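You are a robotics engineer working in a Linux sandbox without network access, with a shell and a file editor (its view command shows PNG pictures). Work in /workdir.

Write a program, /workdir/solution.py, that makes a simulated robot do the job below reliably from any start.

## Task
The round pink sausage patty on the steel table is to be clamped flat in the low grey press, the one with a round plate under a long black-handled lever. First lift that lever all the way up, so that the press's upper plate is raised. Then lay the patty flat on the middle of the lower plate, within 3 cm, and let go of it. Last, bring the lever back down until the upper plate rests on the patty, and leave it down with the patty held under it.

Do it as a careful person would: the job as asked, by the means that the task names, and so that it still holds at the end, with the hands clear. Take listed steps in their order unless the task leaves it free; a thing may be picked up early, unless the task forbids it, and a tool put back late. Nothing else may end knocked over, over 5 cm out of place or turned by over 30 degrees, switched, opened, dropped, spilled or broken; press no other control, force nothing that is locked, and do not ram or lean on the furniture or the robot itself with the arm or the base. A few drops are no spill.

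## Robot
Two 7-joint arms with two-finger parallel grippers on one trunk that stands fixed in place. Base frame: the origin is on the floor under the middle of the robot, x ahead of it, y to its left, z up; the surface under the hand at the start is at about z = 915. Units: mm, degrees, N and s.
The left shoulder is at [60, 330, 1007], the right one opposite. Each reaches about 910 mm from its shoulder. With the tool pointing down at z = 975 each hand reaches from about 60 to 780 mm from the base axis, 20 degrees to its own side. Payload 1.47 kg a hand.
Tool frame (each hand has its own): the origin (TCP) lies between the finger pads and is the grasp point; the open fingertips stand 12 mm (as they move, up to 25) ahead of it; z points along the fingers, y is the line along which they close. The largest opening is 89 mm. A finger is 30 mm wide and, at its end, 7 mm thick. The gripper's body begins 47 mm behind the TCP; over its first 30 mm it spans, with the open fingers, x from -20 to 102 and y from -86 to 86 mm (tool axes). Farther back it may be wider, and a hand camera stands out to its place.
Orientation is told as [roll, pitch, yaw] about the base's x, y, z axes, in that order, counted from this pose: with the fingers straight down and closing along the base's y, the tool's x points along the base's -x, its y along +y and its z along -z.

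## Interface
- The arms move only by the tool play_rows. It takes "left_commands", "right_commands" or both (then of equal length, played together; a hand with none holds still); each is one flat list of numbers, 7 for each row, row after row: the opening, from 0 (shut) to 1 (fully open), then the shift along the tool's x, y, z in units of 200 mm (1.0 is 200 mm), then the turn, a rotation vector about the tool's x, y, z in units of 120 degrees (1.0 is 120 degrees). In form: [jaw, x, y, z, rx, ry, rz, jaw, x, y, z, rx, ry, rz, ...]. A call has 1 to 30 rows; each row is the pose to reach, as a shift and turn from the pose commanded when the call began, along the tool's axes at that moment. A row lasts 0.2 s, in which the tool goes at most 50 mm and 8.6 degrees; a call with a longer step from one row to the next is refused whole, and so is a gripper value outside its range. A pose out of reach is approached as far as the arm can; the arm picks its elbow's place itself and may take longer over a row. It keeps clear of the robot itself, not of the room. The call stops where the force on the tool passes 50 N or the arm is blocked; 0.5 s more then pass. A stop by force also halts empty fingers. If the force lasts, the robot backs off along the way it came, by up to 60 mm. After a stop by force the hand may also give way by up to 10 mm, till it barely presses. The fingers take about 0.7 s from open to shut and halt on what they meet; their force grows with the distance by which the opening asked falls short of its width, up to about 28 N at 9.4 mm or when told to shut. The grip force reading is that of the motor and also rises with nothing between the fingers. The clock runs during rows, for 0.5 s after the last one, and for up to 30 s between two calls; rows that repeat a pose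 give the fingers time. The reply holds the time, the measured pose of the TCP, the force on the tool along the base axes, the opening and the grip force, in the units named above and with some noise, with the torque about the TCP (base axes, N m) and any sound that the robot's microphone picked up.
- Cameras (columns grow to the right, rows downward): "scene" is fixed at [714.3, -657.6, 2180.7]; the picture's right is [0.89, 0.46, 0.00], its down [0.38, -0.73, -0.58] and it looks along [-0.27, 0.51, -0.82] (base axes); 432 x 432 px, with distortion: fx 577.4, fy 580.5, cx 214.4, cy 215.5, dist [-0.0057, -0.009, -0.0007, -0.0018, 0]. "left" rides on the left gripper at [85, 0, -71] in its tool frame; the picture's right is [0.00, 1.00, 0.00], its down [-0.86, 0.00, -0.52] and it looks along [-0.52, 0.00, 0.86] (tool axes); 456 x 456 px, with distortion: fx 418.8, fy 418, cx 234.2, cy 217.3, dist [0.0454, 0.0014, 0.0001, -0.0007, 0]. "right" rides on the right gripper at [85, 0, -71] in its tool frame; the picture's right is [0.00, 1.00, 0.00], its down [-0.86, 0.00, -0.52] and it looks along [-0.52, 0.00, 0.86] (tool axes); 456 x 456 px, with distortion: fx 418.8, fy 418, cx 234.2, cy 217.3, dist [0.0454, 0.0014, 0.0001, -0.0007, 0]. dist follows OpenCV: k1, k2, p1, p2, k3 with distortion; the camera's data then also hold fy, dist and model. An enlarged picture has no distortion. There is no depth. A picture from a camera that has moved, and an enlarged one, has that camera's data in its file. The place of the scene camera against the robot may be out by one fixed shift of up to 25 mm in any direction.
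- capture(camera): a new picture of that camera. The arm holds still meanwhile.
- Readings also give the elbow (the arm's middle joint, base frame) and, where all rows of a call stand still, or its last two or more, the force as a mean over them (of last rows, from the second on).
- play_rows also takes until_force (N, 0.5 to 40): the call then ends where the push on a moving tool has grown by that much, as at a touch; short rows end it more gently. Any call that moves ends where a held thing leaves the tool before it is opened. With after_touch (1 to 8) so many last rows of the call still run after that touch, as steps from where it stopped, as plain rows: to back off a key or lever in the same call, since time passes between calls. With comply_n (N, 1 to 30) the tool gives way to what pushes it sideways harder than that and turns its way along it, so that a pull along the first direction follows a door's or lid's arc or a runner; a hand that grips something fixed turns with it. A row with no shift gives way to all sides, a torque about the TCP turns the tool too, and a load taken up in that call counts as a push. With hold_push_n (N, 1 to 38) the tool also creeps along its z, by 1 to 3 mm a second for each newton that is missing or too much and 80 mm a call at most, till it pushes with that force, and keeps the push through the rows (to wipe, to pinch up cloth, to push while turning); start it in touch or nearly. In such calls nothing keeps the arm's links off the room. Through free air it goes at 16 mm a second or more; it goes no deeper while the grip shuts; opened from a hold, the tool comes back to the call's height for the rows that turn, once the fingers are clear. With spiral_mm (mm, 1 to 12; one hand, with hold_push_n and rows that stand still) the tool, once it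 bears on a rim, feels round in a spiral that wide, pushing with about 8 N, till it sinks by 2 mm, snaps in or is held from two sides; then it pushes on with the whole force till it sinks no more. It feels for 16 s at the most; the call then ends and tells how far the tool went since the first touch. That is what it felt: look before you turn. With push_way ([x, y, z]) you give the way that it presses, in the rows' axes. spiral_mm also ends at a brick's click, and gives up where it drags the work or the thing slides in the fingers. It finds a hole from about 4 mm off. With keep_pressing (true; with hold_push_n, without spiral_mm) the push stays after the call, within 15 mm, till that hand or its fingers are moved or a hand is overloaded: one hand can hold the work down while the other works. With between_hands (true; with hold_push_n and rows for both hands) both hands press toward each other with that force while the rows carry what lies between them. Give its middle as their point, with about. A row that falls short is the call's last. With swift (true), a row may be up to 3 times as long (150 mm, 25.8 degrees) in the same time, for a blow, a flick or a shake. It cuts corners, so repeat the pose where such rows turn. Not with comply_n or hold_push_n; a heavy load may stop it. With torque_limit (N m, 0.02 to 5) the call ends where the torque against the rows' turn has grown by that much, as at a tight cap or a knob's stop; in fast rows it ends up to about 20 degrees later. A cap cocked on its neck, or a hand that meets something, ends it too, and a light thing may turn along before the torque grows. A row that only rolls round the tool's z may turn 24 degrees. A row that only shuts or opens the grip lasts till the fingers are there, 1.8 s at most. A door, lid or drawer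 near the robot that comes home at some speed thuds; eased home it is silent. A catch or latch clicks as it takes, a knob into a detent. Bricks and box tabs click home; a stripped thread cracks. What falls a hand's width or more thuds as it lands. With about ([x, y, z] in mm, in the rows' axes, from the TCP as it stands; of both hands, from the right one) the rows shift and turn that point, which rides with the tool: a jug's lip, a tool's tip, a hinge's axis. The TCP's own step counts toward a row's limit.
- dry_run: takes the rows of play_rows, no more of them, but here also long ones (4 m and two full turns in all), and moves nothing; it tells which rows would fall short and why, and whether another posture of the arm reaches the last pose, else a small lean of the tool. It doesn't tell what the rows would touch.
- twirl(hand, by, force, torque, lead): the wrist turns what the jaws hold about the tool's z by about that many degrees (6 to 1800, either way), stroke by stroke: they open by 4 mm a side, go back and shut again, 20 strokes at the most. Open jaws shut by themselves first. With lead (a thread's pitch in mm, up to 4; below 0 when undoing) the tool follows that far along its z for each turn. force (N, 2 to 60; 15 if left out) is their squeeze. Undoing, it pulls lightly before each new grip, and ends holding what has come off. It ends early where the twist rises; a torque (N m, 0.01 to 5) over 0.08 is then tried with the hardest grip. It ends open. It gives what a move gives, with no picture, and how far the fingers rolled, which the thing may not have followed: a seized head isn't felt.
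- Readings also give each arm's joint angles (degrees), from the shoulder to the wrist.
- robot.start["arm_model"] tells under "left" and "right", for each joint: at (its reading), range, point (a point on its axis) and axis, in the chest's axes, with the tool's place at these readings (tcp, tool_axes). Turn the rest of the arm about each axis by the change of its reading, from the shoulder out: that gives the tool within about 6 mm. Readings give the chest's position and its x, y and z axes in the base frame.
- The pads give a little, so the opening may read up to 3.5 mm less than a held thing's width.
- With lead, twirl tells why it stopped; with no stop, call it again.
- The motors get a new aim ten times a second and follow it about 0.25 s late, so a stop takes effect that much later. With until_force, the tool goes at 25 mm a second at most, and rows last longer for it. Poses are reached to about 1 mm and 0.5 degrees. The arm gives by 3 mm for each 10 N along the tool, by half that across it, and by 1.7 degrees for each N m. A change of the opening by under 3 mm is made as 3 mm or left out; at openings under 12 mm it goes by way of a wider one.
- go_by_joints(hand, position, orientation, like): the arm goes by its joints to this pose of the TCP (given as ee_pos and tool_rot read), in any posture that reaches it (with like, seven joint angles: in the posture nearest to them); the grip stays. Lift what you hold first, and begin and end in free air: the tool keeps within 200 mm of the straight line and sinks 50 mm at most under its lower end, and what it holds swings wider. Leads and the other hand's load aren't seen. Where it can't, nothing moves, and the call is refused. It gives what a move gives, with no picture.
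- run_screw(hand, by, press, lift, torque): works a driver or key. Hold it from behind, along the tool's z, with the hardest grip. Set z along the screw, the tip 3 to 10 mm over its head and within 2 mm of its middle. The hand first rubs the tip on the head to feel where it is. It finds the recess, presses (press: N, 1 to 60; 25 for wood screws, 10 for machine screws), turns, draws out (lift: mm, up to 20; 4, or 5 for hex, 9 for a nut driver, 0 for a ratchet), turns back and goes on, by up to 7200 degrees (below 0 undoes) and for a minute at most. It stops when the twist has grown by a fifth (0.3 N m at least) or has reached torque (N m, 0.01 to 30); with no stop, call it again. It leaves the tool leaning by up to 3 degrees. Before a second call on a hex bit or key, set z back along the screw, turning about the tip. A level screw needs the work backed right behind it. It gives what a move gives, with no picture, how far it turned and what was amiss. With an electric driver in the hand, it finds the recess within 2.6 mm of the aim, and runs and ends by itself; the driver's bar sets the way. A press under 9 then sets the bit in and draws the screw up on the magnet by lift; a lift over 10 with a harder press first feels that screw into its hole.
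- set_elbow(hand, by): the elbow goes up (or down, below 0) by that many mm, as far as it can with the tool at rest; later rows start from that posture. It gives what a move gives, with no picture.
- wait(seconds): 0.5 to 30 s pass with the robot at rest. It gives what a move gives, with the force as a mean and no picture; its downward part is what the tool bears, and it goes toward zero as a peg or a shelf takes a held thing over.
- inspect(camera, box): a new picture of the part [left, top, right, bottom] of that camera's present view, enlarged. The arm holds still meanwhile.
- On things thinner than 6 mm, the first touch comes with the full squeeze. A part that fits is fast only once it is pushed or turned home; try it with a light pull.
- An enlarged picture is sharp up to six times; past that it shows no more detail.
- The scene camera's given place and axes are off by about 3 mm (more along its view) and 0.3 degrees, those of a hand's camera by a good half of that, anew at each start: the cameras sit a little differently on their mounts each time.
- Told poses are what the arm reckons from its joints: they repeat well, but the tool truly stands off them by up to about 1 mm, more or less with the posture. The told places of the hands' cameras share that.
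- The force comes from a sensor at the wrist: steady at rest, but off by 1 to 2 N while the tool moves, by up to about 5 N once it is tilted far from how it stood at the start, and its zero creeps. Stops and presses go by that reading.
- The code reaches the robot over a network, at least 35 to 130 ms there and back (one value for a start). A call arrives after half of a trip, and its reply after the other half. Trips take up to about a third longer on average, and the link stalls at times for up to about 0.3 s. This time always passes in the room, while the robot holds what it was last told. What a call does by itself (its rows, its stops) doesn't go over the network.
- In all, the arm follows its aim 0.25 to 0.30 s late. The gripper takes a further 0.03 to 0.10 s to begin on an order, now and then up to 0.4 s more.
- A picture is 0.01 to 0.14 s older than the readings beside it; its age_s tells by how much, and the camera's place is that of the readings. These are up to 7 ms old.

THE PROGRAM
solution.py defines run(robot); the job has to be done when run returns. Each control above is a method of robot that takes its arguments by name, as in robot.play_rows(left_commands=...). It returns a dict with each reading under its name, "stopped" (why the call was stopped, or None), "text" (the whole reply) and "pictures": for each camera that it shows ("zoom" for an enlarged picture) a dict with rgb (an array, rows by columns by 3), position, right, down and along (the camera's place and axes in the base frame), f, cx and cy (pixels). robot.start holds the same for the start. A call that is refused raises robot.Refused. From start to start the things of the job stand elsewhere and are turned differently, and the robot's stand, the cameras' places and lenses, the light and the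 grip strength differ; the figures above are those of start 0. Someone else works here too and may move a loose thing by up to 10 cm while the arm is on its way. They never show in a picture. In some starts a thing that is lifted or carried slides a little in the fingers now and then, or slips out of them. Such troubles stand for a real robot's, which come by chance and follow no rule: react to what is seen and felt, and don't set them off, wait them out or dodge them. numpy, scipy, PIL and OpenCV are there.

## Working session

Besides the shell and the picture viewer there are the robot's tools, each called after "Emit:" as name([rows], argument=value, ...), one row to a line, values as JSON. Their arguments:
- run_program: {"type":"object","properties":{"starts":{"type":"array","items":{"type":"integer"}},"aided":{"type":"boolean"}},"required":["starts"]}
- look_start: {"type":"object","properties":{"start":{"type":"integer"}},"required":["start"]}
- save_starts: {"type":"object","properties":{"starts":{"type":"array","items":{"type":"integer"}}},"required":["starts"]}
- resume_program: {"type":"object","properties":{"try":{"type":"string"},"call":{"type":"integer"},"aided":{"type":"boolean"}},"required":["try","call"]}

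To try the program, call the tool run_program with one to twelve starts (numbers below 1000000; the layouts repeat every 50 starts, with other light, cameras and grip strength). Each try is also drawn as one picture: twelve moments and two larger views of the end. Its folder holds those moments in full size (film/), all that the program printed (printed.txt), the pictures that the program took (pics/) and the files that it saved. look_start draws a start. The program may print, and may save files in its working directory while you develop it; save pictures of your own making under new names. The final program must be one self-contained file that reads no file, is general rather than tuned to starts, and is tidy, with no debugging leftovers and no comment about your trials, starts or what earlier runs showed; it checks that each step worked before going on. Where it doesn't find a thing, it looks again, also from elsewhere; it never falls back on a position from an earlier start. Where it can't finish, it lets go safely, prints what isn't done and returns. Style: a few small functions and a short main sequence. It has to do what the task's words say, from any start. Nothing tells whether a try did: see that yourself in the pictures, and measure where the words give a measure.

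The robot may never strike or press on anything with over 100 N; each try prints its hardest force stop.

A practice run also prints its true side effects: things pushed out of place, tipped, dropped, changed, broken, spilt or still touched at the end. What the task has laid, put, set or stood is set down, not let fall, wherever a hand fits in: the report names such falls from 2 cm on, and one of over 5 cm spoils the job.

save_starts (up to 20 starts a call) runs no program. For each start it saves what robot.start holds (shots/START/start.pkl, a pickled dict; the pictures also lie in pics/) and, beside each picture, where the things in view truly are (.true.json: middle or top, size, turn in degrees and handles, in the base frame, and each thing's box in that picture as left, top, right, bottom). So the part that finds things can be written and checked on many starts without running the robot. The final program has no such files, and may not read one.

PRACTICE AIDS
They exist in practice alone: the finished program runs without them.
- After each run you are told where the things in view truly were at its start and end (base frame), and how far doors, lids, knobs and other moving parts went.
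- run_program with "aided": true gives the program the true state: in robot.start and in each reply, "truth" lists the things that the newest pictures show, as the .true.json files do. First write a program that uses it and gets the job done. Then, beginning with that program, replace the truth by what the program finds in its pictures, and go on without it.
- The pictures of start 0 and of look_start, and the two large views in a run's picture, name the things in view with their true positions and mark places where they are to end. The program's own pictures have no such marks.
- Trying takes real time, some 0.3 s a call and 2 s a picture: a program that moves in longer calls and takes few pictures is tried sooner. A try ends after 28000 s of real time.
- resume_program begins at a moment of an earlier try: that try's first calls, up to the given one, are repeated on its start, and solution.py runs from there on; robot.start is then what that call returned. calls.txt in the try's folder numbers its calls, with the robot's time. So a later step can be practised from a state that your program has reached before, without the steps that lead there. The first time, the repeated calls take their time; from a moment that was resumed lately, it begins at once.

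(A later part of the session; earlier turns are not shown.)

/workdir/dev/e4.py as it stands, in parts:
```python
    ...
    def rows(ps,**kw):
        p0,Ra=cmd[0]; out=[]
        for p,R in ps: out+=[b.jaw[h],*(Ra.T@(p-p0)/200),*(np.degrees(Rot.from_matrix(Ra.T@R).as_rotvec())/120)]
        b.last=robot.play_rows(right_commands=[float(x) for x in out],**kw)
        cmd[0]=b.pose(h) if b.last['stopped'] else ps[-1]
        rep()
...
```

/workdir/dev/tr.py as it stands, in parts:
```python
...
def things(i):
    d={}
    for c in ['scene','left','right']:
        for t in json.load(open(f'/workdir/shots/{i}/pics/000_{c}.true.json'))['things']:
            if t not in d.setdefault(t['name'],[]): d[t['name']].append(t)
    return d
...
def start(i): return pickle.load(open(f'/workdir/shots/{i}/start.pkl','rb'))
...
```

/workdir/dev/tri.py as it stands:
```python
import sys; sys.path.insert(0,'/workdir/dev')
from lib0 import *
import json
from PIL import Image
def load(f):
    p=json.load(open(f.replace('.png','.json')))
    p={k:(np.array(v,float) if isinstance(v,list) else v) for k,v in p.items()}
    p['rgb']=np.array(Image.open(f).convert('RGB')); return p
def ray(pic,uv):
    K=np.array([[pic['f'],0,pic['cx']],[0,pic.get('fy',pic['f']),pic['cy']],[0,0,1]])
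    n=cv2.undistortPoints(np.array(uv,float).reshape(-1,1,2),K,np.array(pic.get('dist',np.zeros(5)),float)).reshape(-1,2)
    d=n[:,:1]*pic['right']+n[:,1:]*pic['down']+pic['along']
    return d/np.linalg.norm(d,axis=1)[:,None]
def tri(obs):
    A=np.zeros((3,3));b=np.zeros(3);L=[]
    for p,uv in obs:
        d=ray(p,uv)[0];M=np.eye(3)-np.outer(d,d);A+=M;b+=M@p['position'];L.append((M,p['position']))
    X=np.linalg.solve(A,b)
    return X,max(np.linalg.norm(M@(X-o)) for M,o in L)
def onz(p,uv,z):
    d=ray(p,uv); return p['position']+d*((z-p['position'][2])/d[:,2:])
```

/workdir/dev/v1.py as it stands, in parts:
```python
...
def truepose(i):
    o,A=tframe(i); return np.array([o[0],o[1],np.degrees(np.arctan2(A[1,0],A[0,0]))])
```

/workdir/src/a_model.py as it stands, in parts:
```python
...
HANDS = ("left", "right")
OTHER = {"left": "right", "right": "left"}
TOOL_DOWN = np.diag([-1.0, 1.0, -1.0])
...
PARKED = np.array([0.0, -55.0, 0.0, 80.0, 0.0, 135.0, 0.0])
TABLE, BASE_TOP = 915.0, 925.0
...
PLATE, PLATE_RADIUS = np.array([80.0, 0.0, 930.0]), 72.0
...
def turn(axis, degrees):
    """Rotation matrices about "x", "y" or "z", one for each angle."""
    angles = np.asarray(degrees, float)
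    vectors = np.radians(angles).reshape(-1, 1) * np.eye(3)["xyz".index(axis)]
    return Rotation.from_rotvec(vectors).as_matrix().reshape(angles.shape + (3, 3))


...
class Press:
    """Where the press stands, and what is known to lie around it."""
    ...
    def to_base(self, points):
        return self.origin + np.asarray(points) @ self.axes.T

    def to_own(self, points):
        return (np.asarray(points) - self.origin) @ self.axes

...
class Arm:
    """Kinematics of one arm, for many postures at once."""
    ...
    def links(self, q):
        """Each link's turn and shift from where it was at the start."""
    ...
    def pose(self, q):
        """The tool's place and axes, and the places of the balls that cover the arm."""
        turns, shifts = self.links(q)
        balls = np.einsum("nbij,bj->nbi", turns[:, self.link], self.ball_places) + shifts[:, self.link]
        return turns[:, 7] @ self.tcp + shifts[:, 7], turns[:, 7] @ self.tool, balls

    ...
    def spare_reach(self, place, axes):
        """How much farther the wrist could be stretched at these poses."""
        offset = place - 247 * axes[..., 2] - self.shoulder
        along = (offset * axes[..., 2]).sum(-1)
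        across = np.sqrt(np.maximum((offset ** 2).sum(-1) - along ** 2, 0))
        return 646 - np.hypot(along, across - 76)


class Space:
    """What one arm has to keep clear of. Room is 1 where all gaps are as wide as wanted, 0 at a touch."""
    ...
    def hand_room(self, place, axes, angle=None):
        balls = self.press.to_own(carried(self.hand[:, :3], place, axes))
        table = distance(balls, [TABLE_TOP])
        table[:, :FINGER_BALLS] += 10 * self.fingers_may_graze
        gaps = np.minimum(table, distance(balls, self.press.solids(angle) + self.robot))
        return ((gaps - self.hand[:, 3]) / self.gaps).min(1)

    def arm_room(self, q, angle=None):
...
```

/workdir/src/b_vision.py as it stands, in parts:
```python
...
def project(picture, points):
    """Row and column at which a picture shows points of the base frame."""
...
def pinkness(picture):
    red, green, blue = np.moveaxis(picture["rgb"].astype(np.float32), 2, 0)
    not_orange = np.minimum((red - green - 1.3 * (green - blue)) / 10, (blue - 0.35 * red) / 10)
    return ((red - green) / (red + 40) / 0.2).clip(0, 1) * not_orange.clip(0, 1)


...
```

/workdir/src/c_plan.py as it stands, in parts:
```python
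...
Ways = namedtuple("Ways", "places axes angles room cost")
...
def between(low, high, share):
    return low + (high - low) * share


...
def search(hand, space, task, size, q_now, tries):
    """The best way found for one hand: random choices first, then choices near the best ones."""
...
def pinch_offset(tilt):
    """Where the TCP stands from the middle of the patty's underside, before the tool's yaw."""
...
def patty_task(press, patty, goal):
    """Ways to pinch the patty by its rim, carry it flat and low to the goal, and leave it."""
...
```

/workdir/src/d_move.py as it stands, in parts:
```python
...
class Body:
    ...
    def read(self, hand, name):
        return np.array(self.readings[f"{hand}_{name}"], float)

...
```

```bash
cd /workdir && grep -v "search Plan.*score -9" runs/012_start22/printed.txt | cut -c1-190 | awk '/work_lever/{c++} c>=1' | grep -v "play n1\|play n4" | head -70; grep -o "stopped in row.*" runs/012_start7/printed.txt | sort | uniq -c; grep TEXT runs/012_*/printed.txt | cut -c1-200 | head
```

```text
>> work_lever True angle 100.3 [3.5s]
#67 capture {'camera': 'scene'}
>> lever_angle 100.0  [0.0s]
>> search Plan left score 0.90 room 1.00 choice [44. 62. 39.  8. 48. 52.] q [ 47.   7.  13. 100.  -8.  75. -70.]  [0.7s]
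>> search Plan right score 0.91 room 1.00 choice [49. 38. 55. 12. 51. 49.] q [ 40. -20.   1. 128.  -0.  72. -91.]  [0.7s]
>> plan_carry (Plan right score 0.91 room 1.00 choice [49. 38. 55. 12. 51. 49.] q [ 40. -20.   1. 128.  -0.  72. -91.], [ 544.2 -106.7  930. ])  [1.5s]
#68 go_b dq0 103.7 r [249.2, -283.1, 1302.7] [7.0, 11.1, -135.2] F [0.0, 0.1, 0.1] op 88.8 0.0 q [ 14 -43   0  96   0 114 -30] 
#69 go_b dq0 105.1 r [344.8, -180.4, 1180.2] [6.1, 2.3, -91.2] F [0.4, -0.2, 0.0] op 88.8 0.2 q [ 27 -31   1 112   0  93 -61] 
#70 go_b dq2 106.5 r [343.0, -81.4, 1019.7] [-0.2, -1.0, -47.0] F [0.2, 0.2, 0.0] op 88.8 0.1 q [ 39 -20   3 128   0  72 -92] 
#71 capture {'camera': 'right'}
>> note_fruit None [array([371.3,  83.4, 915. ]), array([348.7, 170.9, 915. ])] [0.1s]
   disc [346.6 -79.5 915. ] 1.0
>> find_patty [346.6 -79.5 915. ]  [0.0s]
#73 capture {'camera': 'right'}
   disc [347.4 -80.5 915. ] 0.89
>> find_patty [347.4 -80.5 915. ]  [0.0s]
>> home_in Plan right score 0.91 room 1.00 choice [49. 38. 55. 12. 51. 49.] q [ 40. -20.   1. 128.  -0.  72. -91.]  [0.3s]
#76 play n9 112.8 r [346.5, -80.3, 934.1] [-0.2, -0.9, -47.6] F [0.1, 0.6, 0.5] op 88.8 0.0 q [ 38 -15   3 138   0  57 -91] 
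>> ease_down True  [0.0s]
#77 play n3 114.3 r [347.8, -79.9, 936.2] [-0.1, -1.0, -47.6] F [-1.2, -0.3, 3.3] op 75.2 8.6 q [ 38 -15   3 138   0  57 -91] 
>> pinch_patty True  [0.0s]
#80 capture {'camera': 'right'}
   disc [ 545.  -101.5  944.4] 0.75
>> find_patty [ 545.  -101.5  944.4]  [0.0s]
#82 play n8 123.1 r [542.7, -111.1, 951.6] [-0.1, -1.2, -33.9] F [0.4, 0.4, 0.3] op 75.2 8.5 q [  30   12   -5  105    0   63 -122] stopped in row 8 (right hand): the force on the tool chang
>> ease_down True  [0.0s]
>> carry_patty None  [0.1s]
#83 play n3 124.5 r [542.7, -111.1, 951.6] [-0.1, -1.2, -33.9] F [0.4, 0.2, 0.0] op 88.8 0.1 q [  30   12   -5  105    0   63 -122] 
#84 play n6 128.5 r [541.8, -110.6, 1036.4] [-0.1, -1.2, -33.9] F [-0.3, 0.0, -0.3] op 88.8 0.2 q [  29    9   -4   94    0   76 -122] 
#85 capture {'camera': 'right'}
   disc [ 544.5 -108.5  930. ] 1.0
>> find_patty [ 544.5 -108.5  930. ]  [0.0s]
>> search Plan left score 0.69 room 1.00 choice [64. 65. 95. 47. 47. 92. 26.] q [ 31.  12. -12.  84.  88.  46. 110.]  [0.6s]
#86 go_b dq3 131.4 r [511.4, -162.4, 1134.0] [3.5, -0.6, -58.2] F [0.1, 0.8, 0.2] op 88.8 0.1 q [  27   -1   -7   92    0   86 -101] 
#87 go_b dq0 132.6 r [457.8, -216.4, 1218.6] [7.1, 1.6, -82.5] F [0.0, 0.2, -0.2] op 88.8 0.1 q [ 19 -12  -3  90   0  95 -81] 
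#88 go_b dq0 133.9 r [382.1, -263.7, 1286.4] [8.7, 5.8, -106.7] F [-0.3, 0.2, 0.1] op 88.8 0.1 q [ 15 -23  -2  87   0 105 -60] 
#89 go_b dq1 135.1 r [289.9, -300.2, 1332.5] [8.5, 10.6, -130.5] F [0.2, 0.4, -0.7] op 88.8 0.0 q [  8 -34  -1  85   0 115 -41] 
#90 go_b dq0 137.1 r [188.6, -323.9, 1355.8] [5.4, 15.9, -154.8] F [0.2, 0.6, -0.2] op 88.8 0.1 q [  5 -44  -1  83   0 125 -20] 
#91 go_b dq0 138.2 r [81.1, -329.8, 1354.4] [0.1, 20.2, -179.8] F [0.6, 0.2, -0.4] op 88.8 0.1 q [  0 -55   0  80   0 135   0] 
#92 go_b dq0 140.2 l [196.2, 265.8, 1383.8] [18.4, 19.0, -172.1] F [0.3, 0.1, -0.1] op 56.1 0.0 q [  5 -44  -2  81  15 120  18] 
#93 go_b dq1 141.3 l [294.6, 189.3, 1406.7] [37.3, 7.3, -162.1] F [0.4, -0.2, -0.1] op 56.1 0.0 q [ 10 -32  -4  81  30 106  36] 
#94 go_b dq1 142.5 l [383.9, 115.2, 1422.4] [51.6, -14.1, -153.6] F [-0.3, 0.0, 0.6] op 56.1 0.1 q [ 15 -21  -6  82  44  91  55] 
#95 go_b dq4 143.6 l [477.7, 54.5, 1417.2] [58.6, -42.7, -145.5] F [0.5, 0.0, 0.5] op 56.1 0.0 q [ 16 -10  -5  82  60  76  73] 
#96 go_b dq8 144.7 l [574.6, 7.4, 1378.4] [45.8, -73.4, -121.2] F [1.1, -0.5, -0.1] op 56.1 0.2 q [18  1 -2 83 74 61 91] 
#97 go_b dq2 145.9 l [663.1, -22.7, 1291.9] [-70.0, -68.1, 6.3] F [0.6, 0.1, 0.0] op 56.1 0.1 q [ 29  12 -10  84  88  46 110] 
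#98 play n6 150.1 l [701.5, -103.0, 1280.6] [-71.0, -68.2, 7.7] F [0.0, 0.0, 0.1] op 56.1 0.0 q [ 33  28  -8  65  86  40 115] 
#99 play n3 151.7 l [700.4, -104.1, 1281.5] [-71.4, -67.8, 7.9] F [-2.2, -0.5, 2.0] op 23.8 27.9 q [ 33  28  -8  65  86  40 116] 
#100 play n3 153.0 l [701.4, -103.7, 1280.5] [-71.4, -67.9, 7.9] F [0.2, 0.2, 0.0] op 30.4 0.1 q [ 32  28  -8  65  86  40 116] 
#102 play n5 156.0 l [649.5, -90.4, 1282.5] [-81.3, -77.3, 15.0] F [16.5, 14.8, -10.9] op 33.7 11.9 q [31 15 -4 83 98 40 92] 
#103 play n5 157.6 l [603.2, -101.7, 1294.9] [-108.1, -84.2, 35.9] F [17.1, 11.5, -4.5] op 33.3 10.2 q [ 31  10  -2  89 103  45  80] 
#127 play n3 184.0 l [296.2, -98.1, 981.7] [75.1, -14.5, 175.3] F [0.3, 0.1, 0.0] op 56.4 0.1 q [ 37  -8   5 146 106  58 -34] 
#128 play n6 188.0 l [306.2, -15.0, 998.4] [74.4, -14.3, 175.4] F [0.1, -0.1, 0.3] op 56.4 0.0 q [ 30 -19  -2 154  92  66 -28] 
#129 go_b dq1 189.4 l [286.8, 31.6, 1185.4] [61.9, 8.9, 153.8] F [0.4, -0.5, -0.1] op 56.4 0.0 q [ 20 -31  -2 129  61  88 -19] 
#130 go_b dq1 190.8 l [227.6, 172.7, 1284.2] [25.8, 13.5, 151.4] F [0.2, -0.1, -0.2] op 56.4 0.0 q [ 10 -43  -1 105  30 112  -9] 
#131 go_b dq0 192.2 l [80.2, 329.9, 1355.7] [0.0, 20.1, 179.9] F [0.2, 0.4, 0.2] op 56.4 0.1 q [  0 -55   0  80   0 135   0] 
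>> work_lever True angle 0.1 [1.1s]
#132 capture {'camera': 'scene'}
>> lever_angle 1.0  [0.0s]
#133 capture {'camera': 'scene'}
   disc [541.7 344.2 925. ] 0.64
>> find_patty [541.7 344.2 925. ]  [0.2s]
>> is_clamped False  [0.2s]
>> search Plan left score 0.76 room 1.00 choice [100.  80.  97.  50.  49.  23.  82.] q [-12. -32.  36. 157. 100.  80. -22.]  [0.5s]
>> search Plan right score -0.41 room 0.01 choice [67. 81. 77. 84. 30. 42. 97.] q [ 76.  17.  13. 112. -47. 118.  51.]  [0.3s]
#134 go_b dq2 194.8 l [195.1, 137.6, 1260.6] [18.4, 8.2, 153.2] F [-0.4, -0.2, -0.2] op 56.4 0.0 q [ -2 -47  12 105  32 116  -6] 
#135 go_b dq3 196.2 l [245.9, 5.2, 1153.9] [52.0, 3.0, 154.4] F [0.3, 0.0, 0.4] op 56.4 0.0 q [ -5 -39  23 131  65  97 -14] 
#136 go_b dq1 197.6 l [303.0, -12.1, 1012.3] [72.6, -13.0, 179.3] F [0.0, 0.1, 0.2] op 56.4 0.1 q [-13 -33  37 157 100  80 -22] 
#137 play n6 201.8 l [296.4, -97.6, 986.2] [72.5, -12.9, 179.4] F [0.4, 0.2, 0.0] op 56.4 0.1 q [-12 -20  54 149 113  65 -28] 
#138 play n3 203.4 l [297.5, -98.8, 990.3] [72.8, -13.6, 179.6] F [0.6, -1.7, 7.1] op 24.1 27.5 q [-12 -20  53 148 113  65 -27] 
#139 play n3 205.2 l [297.5, -98.8, 990.2] [72.8, -13.8, 179.7] F [0.2, -0.2, 0.0] op 30.4 0.1 q [-12 -20  53 148 113  65 -26] 
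      6 stopped in row 4 (right hand): the arm was blocked (hand on something outside); the commanded pose is now the 
```

```bash
cd /workdir && for s in 7 30; do echo == $s; grep -v "search Plan.*score -9" runs/012_start$s/printed.txt | cut -c1-175 | grep -v go_b | head -28; done
```

```text
== 7
#1 capture {'camera': 'scene'}
>> fit_press Press [619.   64.7 357.3] fruit []  [1.2s]
>> search Plan left score 0.88 room 1.00 choice [47.  9. 71.  0.] q [ 48.  35. -52.  52.  37.  70. -18.]  [0.2s]
>> search Plan right score 0.84 room 1.00 choice [54. 21. 79.  0.] q [ 43.  31. -23.  53.  13.  58.  -6.]  [0.2s]
#14 capture {'camera': 'left'}
>> fit_press Press [605.2  63.8 357.4] fruit []  [0.4s]
>> note_fruit None [array([ 729.6, -130.1,  915. ])] [0.1s]
#18 capture {'camera': 'scene'}
>> fit_press Press [619.   64.8 357.4] fruit []  [0.4s]
>> note_fruit None [array([ 746.8, -218.1,  915. ]), array([ 726.1, -133.1,  915. ])] [0.1s]
   disc [ 507.1 -339.2  915. ] 1.0
>> find_patty [ 507.1 -339.2  915. ]  [0.0s]
>> search Plan left score 0.04 room 0.69 choice [47. 12. 55. 83. 38. 97. 87.] q [ 13.  41.  -6.  77. 113.  41. -65.]  [0.7s]
>> search Plan right score 0.17 room 0.96 choice [67. 21.  0. 20. 59.  8. 43.] q [ 28.  40. -12.  81. 128.  34. -70.]  [0.7s]
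#19 play n3 33.7 r [80.6, -330.0, 1355.1] [-0.1, 19.8, 180.0] F [0.0, 0.1, -0.1] op 56.0 0.0 q [  0 -55   0  80   0 135   0] 
#26 play n6 48.8 r [858.7, 48.7, 992.2] [-78.9, 30.4, 140.2] F [-0.6, -0.1, -0.9] op 56.0 0.1 q [ 29  64 -13  45 117  26 -52] 
#27 play n3 50.5 r [858.7, 48.5, 991.6] [-79.5, 30.8, 140.1] F [-2.3, -1.3, -0.6] op 25.0 27.3 q [ 29  64 -13  45 118  26 -54] 
#28 play n3 52.0 r [858.7, 48.6, 991.8] [-78.7, 30.8, 140.6] F [-0.6, 0.1, -0.5] op 30.4 0.0 q [ 29  64 -13  45 117  26 -52] 
#29 play n4 53.4 r [857.7, 43.7, 998.4] [-80.2, 32.3, 141.2] F [3.9, -1.0, -12.2] op 32.3 5.6 q [ 28  62 -12  47 118  28 -56] 
#30 play n4 55.4 r [855.0, 39.9, 998.2] [-80.8, 35.0, 143.2] F [2.0, -0.8, -5.5] op 31.4 3.1 q [ 27  61 -11  49 118  31 -61] stopped in row 4 (right hand): the arm was blocked
#31 play n4 57.3 r [855.0, 39.0, 999.1] [-81.3, 35.3, 142.9] F [1.8, -1.1, -5.9] op 31.4 2.9 q [ 26  60 -10  50 119  31 -62] stopped in row 4 (right hand): the arm was blocked
#32 play n2 58.4 r [859.7, 46.2, 998.3] [-79.4, 31.1, 140.4] F [0.5, -4.0, -3.5] op 31.4 2.9 q [ 28  63 -11  45 116  26 -53] 
#33 play n1 59.2 r [859.1, 47.9, 996.9] [-79.6, 31.1, 140.3] F [1.1, -3.0, -3.4] op 31.4 2.0 q [ 28  63 -11  45 116  25 -53] 
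#34 play n1 60.0 r [859.0, 48.4, 996.7] [-79.7, 30.4, 140.5] F [0.3, -3.2, -3.0] op 31.4 2.0 q [ 28  63 -10  44 116  26 -52] 
#35 play n1 60.9 r [858.6, 48.9, 996.6] [-79.1, 30.9, 140.5] F [1.2, -2.0, -3.6] op 31.4 1.9 q [ 28  64 -11  44 115  25 -52] 
#36 play n1 61.8 r [858.6, 48.9, 996.5] [-79.1, 30.9, 140.6] F [2.2, -1.1, -3.7] op 30.7 1.5 q [ 28  63 -11  44 115  25 -52] 
#37 play n3 63.8 r [858.6, 48.8, 996.6] [-79.1, 30.8, 140.7] F [-0.5, 0.1, -0.6] op 56.0 0.2 q [ 28  64 -11  44 115  25 -52] 
#38 play n6 67.9 r [798.3, -10.4, 1009.4] [-79.1, 30.8, 140.7] F [-0.6, 0.1, -1.0] op 56.0 0.0 q [ 25  40  -7  79 126  33 -72] 
== 30
#1 capture {'camera': 'scene'}
>> fit_press Press [577.3 218.8   5.6] fruit []  [0.9s]
>> search Plan left score 0.94 room 1.00 choice [80.  0. 31.  0.] q [ -4.  24.   4.  54.  21.  81. -48.]  [0.1s]
>> search Plan right score 0.79 room 1.00 choice [60. 37. 77.  0.] q [ 54.  35. -26.  54.  22.  48. -14.]  [0.1s]
#12 capture {'camera': 'left'}
>> fit_press Press [574.3 207.    6.3] fruit []  [0.5s]
>> note_fruit None [array([707.8,  33.8, 915. ])] [0.1s]
#16 capture {'camera': 'scene'}
>> fit_press Press [577.7 217.4   5.9] fruit []  [0.3s]
>> note_fruit None [array([743., -53., 915.]), array([708.9,  31.3, 915. ])] [0.2s]
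   disc [ 441.6 -153.5  915. ] 1.0
>> find_patty [ 441.6 -153.5  915. ]  [0.1s]
>> search Plan left score 0.45 room 0.77 choice [  0.  20. 100.  82.  66.  71.  93.] q [ 11.  46. -32.  85. 128.  75. -57.]  [0.6s]
>> search Plan right score -11.93 room -2.33 choice [68. 81.  0. 13. 51. 34. 51.] q [ 15. -51.  12.  86.  -6. 133.  98.]  [0.0s]
#17 play n3 31.9 l [80.5, 330.0, 1355.0] [-0.2, 20.0, 179.7] F [-0.1, 0.3, 0.0] op 55.9 0.0 q [  0 -55   0  80   0 135   0] 
#27 play n6 49.5 l [895.5, 247.5, 1012.9] [90.6, 22.5, -132.7] F [0.2, 0.0, 0.0] op 55.9 0.1 q [ 12  58 -30  62 132  63 -50] 
#28 play n3 51.1 l [895.3, 247.3, 1013.2] [90.8, 22.7, -132.7] F [-0.2, -0.2, 0.7] op 23.6 26.8 q [ 12  58 -30  62 132  63 -50] 
#29 play n3 52.5 l [895.4, 247.7, 1012.6] [90.3, 22.4, -132.8] F [0.1, 0.1, 0.0] op 30.4 0.2 q [ 12  58 -30  62 131  63 -50] 
#30 play n4 54.0 l [892.5, 247.9, 1016.9] [92.0, 25.5, -132.7] F [11.4, -0.1, -14.7] op 33.1 8.2 q [ 12  58 -30  64 132  65 -54] 
#31 play n4 56.0 l [885.0, 249.7, 1013.8] [91.7, 28.1, -133.3] F [4.4, 0.6, -4.9] op 31.6 3.0 q [ 12  56 -30  66 132  66 -57] stopped in row 4 (left hand): the arm was blocked
#32 play n5 58.1 l [887.2, 250.8, 1015.3] [91.9, 27.9, -133.2] F [4.9, 0.9, -7.6] op 31.9 4.5 q [ 12  57 -31  65 132  67 -56] stopped in row 5 (left hand): the arm was blocked
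#33 play n2 59.2 l [894.0, 246.3, 1017.0] [91.5, 22.9, -132.7] F [0.0, 1.3, -1.3] op 30.8 0.9 q [ 12  58 -30  63 132  64 -51] 
#34 play n3 60.6 l [894.0, 246.2, 1014.9] [91.4, 22.8, -132.7] F [0.1, 0.0, -0.1] op 55.6 0.0 q [ 12  58 -30  63 132  64 -51] 
#35 play n6 64.6 l [831.5, 305.1, 1013.6] [91.5, 22.8, -132.7] F [0.1, 0.1, 0.2] op 55.6 0.0 q [ 11  46 -32  84 129  75 -57] 
>> work_lever False angle 5.1 [4.8s]
#42 capture {'camera': 'scene'}
>> lever_angle 4.5  [0.0s]
>> search Plan left score 0.39 room 0.68 choice [43. 28. 98. 80. 71. 80. 77.] q [ 16.  46. -39.  84. 125.  74. -55.]  [0.6s]
```

```bash
cd /workdir && cat dev/v1.py dev/tr.py | head -50; cat > dev/tq.py <<'E'
exec(open('/workdir/dev/v1.py').read())
import re,glob,pickle
np.set_printoptions(suppress=True, precision=1, linewidth=200)
M=np.zeros(20); M[[5,8,11,14,19]]=[1.9,1.6,1.7,1.3,1.3]
def torques(arm,q,F):
    turns,shifts=arm.links(q); place,axes,balls=arm.pose(q)
    pts=np.einsum("njab,jb->nja", turns[:, :7], arm.points) + shifts[:, :7]
    sp=np.einsum("njab,jb->nja", turns[:, :7], arm.axes)
    P=np.concatenate([balls,(place-110*axes[:,:,2])[:,None]],1); W=np.r_[M,1.1]; L=np.r_[arm.link,7]
    g=np.einsum('njbk,njk,jb->nj',np.cross(P[:,None]-pts[:,:,None],[0,0,-9.81]),sp,W*(L[None]>np.arange(7)[:,None]))/1000
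    f=(np.cross(place[:,None]-pts,F[:,None])*sp).sum(2)/1000
    return g,f
if __name__=='__main__':
  for d in sorted(glob.glob('/workdir/runs/012_*')):
    s=int(d.split('start')[1]); st=pickle.load(open(f'/workdir/shots/{s%50}/start.pkl','rb'))
    arms={h[0]:Arm(st,h) for h in HANDS}; rows=[]
    for l in open(d+'/printed.txt'):
        m=re.match(r'(#\d+) play n\d+ \S+ (\w) \[.*?\] \[.*?\] F (\[.*?\]) .* q \[(.*?)\]',l)
        if m:
            q=np.array([m[4].split()],float); F=np.array([eval(m[3])]); g,f=torques(arms[m[2]],q,F)
            rows.append((abs(g+f)[0],m[1],g[0],F[0]))
    A=np.array([r[0] for r in rows]); i=A[:,1].argmax()
    print(s,'max',A.max(0),'at',rows[i][1:], 'top J2', np.sort(A[:,1])[::-1][:4])
E
python3 dev/tq.py
```

```text
from tr import *
import time
for f in 'a_model b_vision c_plan'.split(): exec(open(f'/workdir/src/{f}.py').read())
np.set_printoptions(suppress=True,precision=1,linewidth=170)
def truepose(i):
    o,A=tframe(i); return np.array([o[0],o[1],np.degrees(np.arctan2(A[1,0],A[0,0]))])
from tri import *
import os
def things(i):
    d={}
    for c in ['scene','left','right']:
        for t in json.load(open(f'/workdir/shots/{i}/pics/000_{c}.true.json'))['things']:
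            if t not in d.setdefault(t['name'],[]): d[t['name']].append(t)
    return d
def tframe(i):
    d=things(i); L=d['tortilla press lever'][0]; piv=np.array(L['pivot']); u=np.array(L['handles'][0])-piv; u[2]=0; u/=np.linalg.norm(u)
    return np.array([piv[0],piv[1],0]),np.c_[u,np.cross([0,0,1],u),[0,0,1]]
def start(i): return pickle.load(open(f'/workdir/shots/{i}/start.pkl','rb'))
ALL=[i for i in range(50) if os.path.exists(f'/workdir/shots/{i}/start.pkl')]
0 max [ 8.9 30.9  9.5 22.4  4.5  4.8  0. ] at ('#85', array([ 0. , 31. ,  0.2, 16. ,  0.9,  1.4, -0. ]), array([0.1, 0. , 0.1])) top J2 [30.9 30.8 30.8 30.8]
1 max [ 8.1 32.3  8.9 22.7  5.1  4.4  0. ] at ('#101', array([ 0. , 27.2, -2. , 16.5, -0.1,  0.1,  0. ]), array([11.8, -1.1, -2.5])) top J2 [32.3 31.  29.4 29.4]
22 max [15.6 35.6 13.3 26.1  5.5  6.4  0. ] at ('#102', array([ 0. , 26. ,  0.4, 16.7,  0.1, -0.3,  0. ]), array([ 16.5,  14.8, -10.9])) top J2 [35.6 34.3 31.6 30.7]
23 max [12.  46.8 10.6 23.9  2.4  5.5  0. ] at ('#28', array([ 0. , 36.7,  5.2, 15.5, -0.5, -0.5,  0. ]), array([  3. ,   2.5, -11.9])) top J2 [46.8 46.5 44.5 40.9]
3 max [ 6.4 27.4  8.9 22.7  2.2  4.6  0. ] at ('#56', array([ 0. , 27.7,  3.8, 14.4, -1. ,  1.3,  0. ]), array([0.2, 0. , 0.5])) top J2 [27.4 27.3 26.7 26.7]
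30 max [ 1.9 48.7  7.3 22.7  2.9  4.3  0. ] at ('#58', array([ 0. , 35.8,  6.5, 14.8, -0.8, -0.7,  0. ]), array([  9.8,   0.3, -15.5])) top J2 [48.7 48.4 48.4 42.3]
4 max [13.9 41.1 14.7 27.3  6.   6.6  0. ] at ('#173', array([ 0. , 27.2, -2.1, 16.6,  0.1, -0.2, -0. ]), array([ 20.1,   8. , -13.1])) top J2 [41.1 39.2 32.7 32.1]
41 max [ 7.  34.8 10.  19.5  2.9  3.1  0. ] at ('#91', array([ 0. , 34.8, -2.1, 15.2,  1.4,  1.4,  0. ]), array([ 0.8, -0.2,  0. ])) top J2 [34.8 34.4 34.2 34. ]
49 max [ 8.9 30.  10.2 23.3  3.5  4.8  0. ] at ('#102', array([ 0. , 24.1, -1.5, 16.7,  0.2, -0.5,  0. ]), array([12.3,  1.1, -4. ])) top J2 [30.  29.3 29.1 29. ]
5 max [13.  33.2 12.6 23.8  4.6  6.3  0. ] at ('#74', array([ 0. , 33. , -3.7, 16.1,  0.3,  2.1, -0. ]), array([-0.1, -0.5, -0.3])) top J2 [33.2 32.6 32.6 32.4]
6 max [ 5.9 34.2  9.3 22.   3.4  3.7  0. ] at ('#84', array([ 0. , 34. , -9.4, 12.8,  0.7,  2.1,  0. ]), array([-0.6,  0.7, -0.3])) top J2 [34.2 34.1 34.1 33.8]
7 max [ 3.4 48.8  4.  23.4  0.8  2.4  0. ] at ('#80', array([ 0. , 37.8,  3.7, 16. ,  0.4, -0.5, -0. ]), array([  4.6,  -1.2, -12.6])) top J2 [48.8 48.6 48.5 42.9]
```

```bash
cd /workdir && ls runs/012_start22/pics | tail -12 | tr '\n' ' '; grep -v "search Plan.*score -9" runs/012_start23/printed.txt | cut -c1-175 | grep -v "go_b\|play n1" | head -50
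```

```text
091_right.json 091_right.png 100_right.json 100_right.png 106_right.json 106_right.png 160_scene.json 160_scene.png 161_scene.json 161_scene.png 209_scene.json 209_scene.png #1 capture {'camera': 'scene'}
>> fit_press Press [568.6 211.6   3.3] fruit []  [1.1s]
>> search Plan left score 0.93 room 1.00 choice [93.  0. 18.  0.] q [  7.  24. -13.  53.  31.  85. -53.]  [0.2s]
>> search Plan right score 0.80 room 1.00 choice [61. 34. 78.  0.] q [ 52.  34. -25.  53.  27.  52. -23.]  [0.1s]
#13 capture {'camera': 'left'}
>> fit_press Press [587.9 214.2   3.7] fruit []  [0.2s]
>> note_fruit None [array([660.6,  32.3, 915. ])] [0.1s]
#17 capture {'camera': 'scene'}
>> fit_press Press [569.4 209.4   3.7] fruit []  [0.4s]
>> note_fruit None [array([690.5, -54.5, 915. ]), array([659.7,  30.3, 915. ])] [0.2s]
   disc [ 510.4 -188.4  915. ] 0.64
>> find_patty [ 510.4 -188.4  915. ]  [0.0s]
>> search Plan left score 0.35 room 0.72 choice [  1.  43. 100.  84.  47.  90.  86.] q [ 13.  43. -31.  83. 122.  62. -60.]  [1.0s]
>> search Plan right score -12.39 room -2.79 choice [85. 67.  0. 11. 39. 47. 49.] q [  9. -43.  50.  67.  -0. 139. 103.]  [0.0s]
#18 play n3 32.2 l [80.2, 330.1, 1355.6] [0.1, 20.2, -180.0] F [0.3, -0.2, 0.2] op 56.0 0.0 q [  0 -55   0  80   0 135   0] 
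#25 play n6 49.7 l [909.8, 240.9, 1014.1] [82.4, 30.4, -133.6] F [-0.8, 0.6, 0.4] op 56.0 0.1 q [ 11  58 -27  56 122  52 -51] 
#26 play n3 51.4 l [909.8, 240.8, 1014.0] [82.4, 30.5, -133.6] F [-0.9, 0.4, 0.3] op 24.1 27.6 q [ 11  58 -27  56 122  52 -51] 
#27 play n3 52.8 l [909.8, 240.8, 1013.9] [82.4, 30.5, -133.6] F [-0.9, 0.6, 0.5] op 29.6 0.0 q [ 11  58 -27  56 122  52 -51] 
#28 play n4 54.3 l [905.6, 243.6, 1027.7] [83.8, 32.5, -134.2] F [3.0, 2.5, -11.9] op 31.6 6.7 q [ 11  57 -26  58 122  54 -54] 
#29 play n4 55.7 l [893.8, 243.7, 1071.8] [88.0, 37.5, -134.1] F [2.1, 6.6, -12.7] op 32.0 7.3 q [ 10  52 -25  61 122  58 -59] 
#30 play n4 57.7 l [875.3, 243.4, 1115.8] [92.5, 43.8, -134.2] F [1.0, 10.7, -12.0] op 32.4 7.9 q [ 11  48 -28  64 123  63 -64] 
#31 play n4 59.2 l [851.0, 241.3, 1158.4] [96.5, 50.1, -134.0] F [4.9, 14.6, -9.3] op 32.8 8.8 q [ 11  42 -28  69 121  68 -70] 
#32 play n4 60.6 l [819.5, 235.5, 1196.2] [101.9, 56.9, -133.1] F [8.1, 14.5, -7.5] op 32.8 9.1 q [ 12  36 -28  74 119  72 -76] 
#33 play n4 62.1 l [782.7, 233.5, 1228.1] [106.9, 63.6, -130.5] F [10.4, 14.4, -4.8] op 32.8 9.3 q [ 13  29 -29  81 116  75 -83] 
#34 play n4 63.5 l [741.4, 229.7, 1253.8] [115.4, 70.8, -124.5] F [10.7, 14.4, -3.2] op 32.8 8.9 q [ 14  21 -29  88 113  78 -91] 
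#35 play n4 65.0 l [697.3, 227.6, 1273.7] [128.0, 77.2, -113.5] F [10.3, 13.8, -1.2] op 32.8 9.3 q [ 16  13 -29  95 108  79 -98] 
#36 play n4 66.4 l [651.0, 224.3, 1287.1] [164.4, 82.2, -78.1] F [10.5, 14.3, 0.5] op 32.8 8.1 q [  17    4  -29  102  103   78 -106] 
#37 play n4 67.9 l [603.3, 221.8, 1293.2] [-141.4, 80.8, -25.0] F [10.0, 13.0, 1.7] op 32.4 7.6 q [  17   -6  -28  110   99   76 -114] 
#38 play n4 69.3 l [555.6, 217.7, 1293.0] [-116.1, 75.4, 0.8] F [9.2, 12.9, 3.0] op 32.4 7.8 q [  21  -16  -29  119   94   71 -121] 
#39 play n4 70.8 l [522.3, 215.2, 1288.2] [-108.2, 70.7, 8.6] F [8.5, 12.3, 5.1] op 32.4 7.6 q [  20  -23  -27  125   92   69 -126] 
#52 play n3 83.0 l [503.6, 210.4, 1280.9] [-104.4, 67.6, 12.1] F [-1.3, 0.6, 0.4] op 56.4 0.1 q [  19  -27  -25  129   90   68 -129] 
#53 play n6 87.1 l [466.3, 284.5, 1270.3] [-103.9, 68.0, 12.5] F [-1.4, 0.9, 0.4] op 56.4 0.1 q [  14  -31  -34  132   81   78 -127] 
>> work_lever True angle 100.3 [4.4s]
#60 capture {'camera': 'scene'}
>> lever_angle 101.5  [0.0s]
>> search Plan left score 0.84 room 1.00 choice [59. 80. 35. 34. 56. 66.] q [ 45.  34.   5.  64.  -1.  73. -11.]  [0.7s]
>> search Plan right score 0.92 room 1.00 choice [46. 37. 47.  0. 50. 53.] q [   3.   -3.   17.  111.   -3.   70. -108.]  [0.7s]
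>> search Plan left score 0.79 room 1.00 choice [39. 48. 55. 34. 65. 65.] q [  47.   36.   10.   61.  -15.   76. -129.]  [0.6s]
>> search Plan right score 0.88 room 1.00 choice [44. 34. 64. 13. 56. 53.] q [ 28.  -2.  -6. 111.  -7.  71. -93.]  [0.7s]
>> search Plan left score 0.82 room 1.00 choice [59. 79. 66. 52. 40. 55.] q [ 19.  45.  55.  60. -36.  81.   1.]  [0.7s]
>> search Plan right score 0.85 room 1.00 choice [46. 45. 50. 34. 45. 60.] q [  33.   -5.  -14.  114.   -4.   68. -139.]  [0.7s]
>> search Plan left score 0.83 room 1.00 choice [64. 81. 48. 56. 46. 44.] q [41. 26. 10. 78. -3. 62. -5.]  [0.7s]
>> search Plan right score 0.91 room 1.00 choice [42. 38. 42.  0. 50. 47.] q [   9.   -4.   13.  114.   -7.   68. -106.]  [0.7s]
>> search Plan left score 0.82 room 1.00 choice [63. 81. 65. 51. 44. 45.] q [ 25.  30.  33.  76. -17.  65.   1.]  [0.7s]
>> search Plan right score 0.90 room 1.00 choice [44. 44. 51.  6. 53. 49.] q [  -4.   -7.   23.  117.   -2.   65. -137.]  [0.6s]
The patty is not clamped in the press: no hand can reach the patty
```

```bash
cd /workdir && cat dev/tri.py | head -20; cat > dev/fp.py <<'E'
exec(open('/workdir/dev/v1.py').read())
import sys
pic=load(sys.argv[1]); p=np.array(eval(sys.argv[2]))
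r,c=project(pic,p); r,c=int(r),int(c)
crop=lambda im: cv2.resize(im[max(r-50,0):r+50,max(c-50,0):c+50],(432,432),interpolation=cv2.INTER_NEAREST)
pk=(np.dstack([pinkness(pic)]*3)*255).astype(np.uint8)
from PIL import Image
Image.fromarray(np.hstack([cv2.resize(pic['rgb'],(432,432)),crop(pic['rgb']),crop(pk)])).save('/workdir/pics/fp.png')
E
cd dev && python3 fp.py ../runs/012_start22/pics/161_scene.png "[541.7,344.2,925]"
```

```text
import sys; sys.path.insert(0,'/workdir/dev')
from lib0 import *
import json
from PIL import Image
def load(f):
    p=json.load(open(f.replace('.png','.json')))
    p={k:(np.array(v,float) if isinstance(v,list) else v) for k,v in p.items()}
    p['rgb']=np.array(Image.open(f).convert('RGB')); return p
def ray(pic,uv):
    K=np.array([[pic['f'],0,pic['cx']],[0,pic.get('fy',pic['f']),pic['cy']],[0,0,1]])
    n=cv2.undistortPoints(np.array(uv,float).reshape(-1,1,2),K,np.array(pic.get('dist',np.zeros(5)),float)).reshape(-1,2)
    d=n[:,:1]*pic['right']+n[:,1:]*pic['down']+pic['along']
    return d/np.linalg.norm(d,axis=1)[:,None]
def tri(obs):
    A=np.zeros((3,3));b=np.zeros(3);L=[]
    for p,uv in obs:
        d=ray(p,uv)[0];M=np.eye(3)-np.outer(d,d);A+=M;b+=M@p['position'];L.append((M,p['position']))
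    X=np.linalg.solve(A,b)
    return X,max(np.linalg.norm(M@(X-o)) for M,o in L)
def onz(p,uv,z):
```

View /workdir/pics/fp.png

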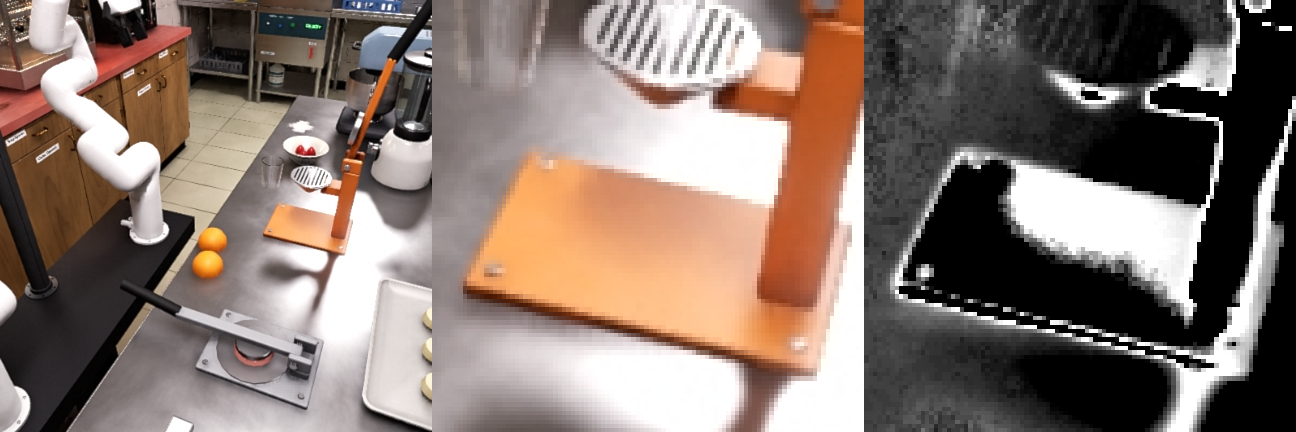

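```bash
cd /workdir && cat dev/p2.py | head -40; cat > dev/p3.py <<'E'
exec(open('/workdir/dev/v1.py').read())
import sys
def setup(i,angle):
    st=start(i); press=Press(*truepose(i)); d=things(i); press.angle=angle
    press.fruit=[np.r_[t['centre'][:2],TABLE] for t in d.get('orange half',[])]
    return press,{h:Arm(st,h) for h in HANDS},np.r_[d['sausage patty'][0]['centre'][:2],TABLE]
def best(press,arms,task,size,op,tries=4000,hands=HANDS):
    return [search(h,Space(press,arms[h],arms[OTHER[h]],PARKED,op),task,size,PARKED,tries) for h in hands]
if __name__=='__main__':
  i=int(sys.argv[1]); press,arms,patty=setup(i,100)
  if not press.fruit and i==23: press.fruit=[np.array([690.5,-54.5,915]),np.array([659.7,30.3,915])]
  print(i,press.stand,'patty',press.to_own(patty),'fruit',[press.to_own(f) for f in press.fruit])
  plate=press.to_base(PLATE)
  print('direct',[round(p.room,2) for p in best(press,arms,patty_task(press,patty,plate),6,89,16000)])
  for u,v in [(80,150),(160,170),(0,160),(-80,150),(-80,220),(230,60),(230,-60),(180,-130),(60,-125),(-70,-130),(-80,-230),(-200,170)]:
    s=press.to_base([u,v,TABLE])
    a=best(press,arms,patty_task(press,patty,s),6,89); b=best(press,arms,patty_task(press,s,plate),6,89)
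    print((u,v),'first',[round(p.room,2) for p in a],'second',[round(p.room,2) for p in b], (b[0].choice*100).round())
E
cd dev && (python3 p3.py 23 > /tmp/a23 & python3 p3.py 30 > /tmp/a30; wait; python3 p3.py 7 > /tmp/a7; cat /tmp/a23 /tmp/a30 /tmp/a7 | sed 's/np.float64//g')
```

```text
from p1 import *
def grid(space,press,c):
    T,Y=np.meshgrid(np.arange(-60,61,10.),np.arange(-180,180,15.),indexing='ij'); t,y=T.ravel(),Y.ravel()
    H=turn('z',y); axes=H@turn('y',t)@TOOL_DOWN; pl=c+np.einsum('nij,nj->ni',H,pinch_offset(t))
    r=np.minimum.reduce([space.hand_room(pl-b*axes[...,2],axes) for b in (0,35,85)]).clip(-0.9,0.9)
    sp=space.arm.spare_reach(pl,axes)
    for a,row,sr in zip(T[:,0],r.reshape(T.shape),sp.reshape(T.shape)):
        print(f'{a:4.0f}',' '.join((' . ' if v<=0 else f'{v*10:2.0f}'+(' ' if w>0 else 'x')) for v,w in zip(row,sr)))
for i in map(int,sys.argv[1:]):
    s=start(i); press,patty=truepress(i); press.angle=100
    h,o=('right','left') if i in (7,23,30) else ('left','right')
    sp=Space(press,Arm(s,h),Arm(s,o),PARKED,89)
    print(i,'pick');print('    ',' '.join(f'{y:3.0f}' for y in np.arange(-180,180,15.)%360)); grid(sp,press,patty); print('lay'); grid(sp,press,press.to_base(PLATE))
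23 [587.  214.    3.7] patty [-106.2 -397.9  915. ] fruit [array([  85.8, -274.7,  915. ]), array([  60.6, -188.1,  915. ])]
direct [(-0.01), (-0.0)]
(80, 150) first [(1.0), (-1.57)] second [(0.72), (-1.57)] [41. 18. 51. 31. 53. 45.]
(160, 170) first [(1.0), (-5.12)] second [(0.71), (-5.12)] [59. 88. 13. 59. 45. 50.]
(0, 160) first [(1.0), (-0.05)] second [(0.78), (-0.0)] [43. 94. 70. 51. 57. 61.]
(-80, 150) first [(1.0), (1.0)] second [(0.69), (-0.02)] [ 43. 100.  61.  40.  57.  70.]
(-80, 220) first [(1.0), (0.71)] second [(0.81), (-0.0)] [42. 95. 70. 83. 63. 53.]
(230, 60) first [(-0.0), (-4.33)] second [(0.47), (-4.32)] [66.  2. 10. 13. 56. 51.]
(230, -60) first [(0.81), (-1.11)] second [(-0.04), (-1.1)] [68.  3. 54. 43. 33. 73.]
(180, -130) first [(1.0), (0.99)] second [(-0.01), (-0.01)] [64.  0. 41. 11. 38. 59.]
(60, -125) first [(1.0), (1.0)] second [(-0.0), (-0.01)] [49. 78. 69. 29. 52. 44.]
(-70, -130) first [(1.0), (1.0)] second [(-0.0), (-0.01)] [58. 64. 40. 24. 54. 45.]
(-80, -230) first [(1.0), (1.0)] second [(-0.0), (-0.02)] [47. 46. 50. 55. 68. 62.]
(-200, 170) first [(1.0), (1.0)] second [(0.76), (-0.04)] [ 43. 100.  62.  44.  72.  57.]
30 [572. 210.   6.] patty [-172.4 -340.9  915. ] fruit []
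direct [(-0.01), (-0.01)]
(80, 150) first [(0.5), (-0.85)] second [(1.0), (-0.85)] [40. 91. 76. 75. 43. 56.]
(160, 170) first [(1.0), (-4.43)] second [(1.0), (-4.44)] [65. 96.  2. 39. 67. 38.]
(0, 160) first [(0.99), (-0.0)] second [(1.0), (-0.0)] [39.  3. 74. 28. 54. 73.]
(-80, 150) first [(1.0), (1.0)] second [(1.0), (-0.04)] [39. 30. 32. 34. 75. 49.]
(-80, 220) first [(1.0), (0.68)] second [(1.0), (-0.01)] [40. 85. 84. 80. 51. 66.]
(230, 60) first [(-0.01), (-3.78)] second [(0.96), (-3.78)] [65.  1. 11. 12. 58. 43.]
(230, -60) first [(0.53), (-0.69)] second [(0.74), (-0.68)] [69. 89. 15. 44. 52. 50.]
(180, -130) first [(1.0), (0.96)] second [(0.64), (-0.05)] [77. 77. 34. 47. 54. 36.]
(60, -125) first [(1.0), (1.0)] second [(-0.01), (-0.0)] [48. 33. 58.  7. 55. 53.]
(-70, -130) first [(1.0), (1.0)] second [(-0.01), (-0.01)] [46. 25. 45.  7. 65. 47.]
(-80, -230) first [(1.0), (1.0)] second [(-0.0), (-0.0)] [48.  8. 51.  2. 65. 49.]
(-200, 170) first [(1.0), (1.0)] second [(1.0), (-0.0)] [39. 96. 70. 25. 60. 75.]
7 [606.   65.   -2.4] patty [ -82.1 -401.8  915. ] fruit []
direct [(-0.03), (-0.0)]
(80, 150) first [(-0.0), (-0.02)] second [(0.24), (-0.03)] [ 56. 100.  26.   3.  55.  40.]
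(160, 170) first [(-0.02), (-0.9)] second [(-0.0), (-0.88)] [39. 59. 34.  5. 47. 41.]
(0, 160) first [(1.0), (1.0)] second [(-0.02), (-0.02)] [53. 80. 61.  6. 66. 61.]
(-80, 150) first [(1.0), (1.0)] second [(0.14), (-0.01)] [56. 10. 25. 26. 71. 76.]
(-80, 220) first [(1.0), (1.0)] second [(0.06), (-0.0)] [53. 80. 56. 27.  7. 89.]
(230, 60) first [(-0.02), (-0.45)] second [(-0.0), (-0.45)] [75.  0. 41.  2. 54. 93.]
(230, -60) first [(-0.01), (0.99)] second [(-0.01), (-0.01)] [85. 90. 72. 27. 59. 51.]
(180, -130) first [(0.58), (1.0)] second [(-0.01), (-0.02)] [20. 45. 34. 11. 44. 58.]
(60, -125) first [(1.0), (1.0)] second [(-0.01), (-0.01)] [61. 86. 54. 32. 50. 45.]
(-70, -130) first [(1.0), (1.0)] second [(-0.0), (-0.01)] [60.  0. 26.  2. 57. 40.]
(-80, -230) first [(1.0), (1.0)] second [(-0.0), (-0.02)] [53. 10. 23. 12. 52. 38.]
(-200, 170) first [(1.0), (1.0)] second [(0.07), (-0.03)] [54. 96. 32. 66. 76. 68.]
```

```bash
cd /workdir/dev && cat > p4.py <<'E'
from p3 import *
i=int(sys.argv[1]); press,arms,patty=setup(i,100)
for off in [(0,0),(15,0),(10,12),(0,16),(-10,12),(10,-12),(0,-16)]:
  goal=press.to_base(PLATE+[*off,0])
  def task(ch):
    tilt,yaw=between(-55,55,ch[:,0]),between(-200,200,ch[:,1])
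    H=turn('z',yaw); axes=(H@turn('y',tilt)@TOOL_DOWN)[:,None].repeat(3,1)
    pl=(goal+np.einsum('nij,nj->ni',H,pinch_offset(tilt)))[:,None]-np.array([0,35,85])[:,None]*axes[...,2]
    return Ways(pl,axes,[100]*3,np.ones(len(ch)),0*tilt)
  for p in best(press,arms,task,2,89):
    sp=Space(press,arms[p.hand],arms[OTHER[p.hand]],PARKED,89)
    print(off,p.hand,'room %.2f'%p.room,'tilt %.0f yaw %.0f'%(between(-55,55,p.choice[0]),between(-200,200,p.choice[1])),'hand %.2f reach %.0f arm %.2f'%(sp.hand_room(p.places,p.axes).min(),sp.arm.spare_reach(p.places,p.axes).min(),sp.arm_room(p.q[None])[0]),p.q.round())
E
python3 p4.py 7
```

```text
(0, 0) left room 0.27 tilt 5 yaw 136 hand 0.54 reach 8 arm 0.27 [-10.  72.  93.  56. -77.  98.   4.]
(0, 0) right room 0.47 tilt 55 yaw -77 hand 0.48 reach 9 arm 1.14 [  25.   58.  -19.   48.   72.   84. -103.]
(15, 0) left room 0.41 tilt 8 yaw 133 hand 0.69 reach 10 arm 0.41 [ -9.  61.  70.  57. -55.  84.  -4.]
(15, 0) right room 0.95 tilt 54 yaw -82 hand 0.99 reach 19 arm 1.37 [  30.   58.  -29.   50.   80.   83. -101.]
(10, 12) left room 0.50 tilt -36 yaw -99 hand 0.50 reach 13 arm 1.55 [ 26.  48. -30.  59.  58.  85.  75.]
(10, 12) right room 0.47 tilt 55 yaw -80 hand 0.47 reach 10 arm 1.23 [  27.   61.  -24.   45.   77.   83. -100.]
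(0, 16) left room 0.42 tilt 38 yaw 76 hand 0.48 reach 8 arm 1.55 [  32.   53.  -46.   58.   71.   95. -111.]
(0, 16) right room 0.12 tilt 55 yaw -76 hand 0.16 reach 2 arm 0.86 [ 19.  60.  -3.  42.  59.  80. -99.]
(-10, 12) left room -0.00 tilt 5 yaw -142 hand -0.00 reach 8 arm 1.55 [-11. -46.  -8.  91.   5.  87.  -4.]
(-10, 12) right room -0.00 tilt 28 yaw -84 hand -1.00 reach -0 arm 1.40 [ 39. -28. -10. 110. -44. 128.  42.]
(10, -12) left room 0.29 tilt 8 yaw 131 hand 0.65 reach 14 arm 0.29 [-11.  71.  91.  57. -74.  92.  -1.]
(10, -12) right room 1.00 tilt 50 yaw -82 hand 1.01 reach 21 arm 1.55 [  38.   61.  -50.   52.   92.   90. -102.]
(0, -16) left room 0.14 tilt 9 yaw 128 hand 0.14 reach 22 arm 0.14 [-13.  70.  89.  61. -71.  90.  -3.]
(0, -16) right room 0.84 tilt 52 yaw -79 hand 0.84 reach 17 arm 1.55 [  40.   65.  -61.   53.  103.   99. -104.]
```

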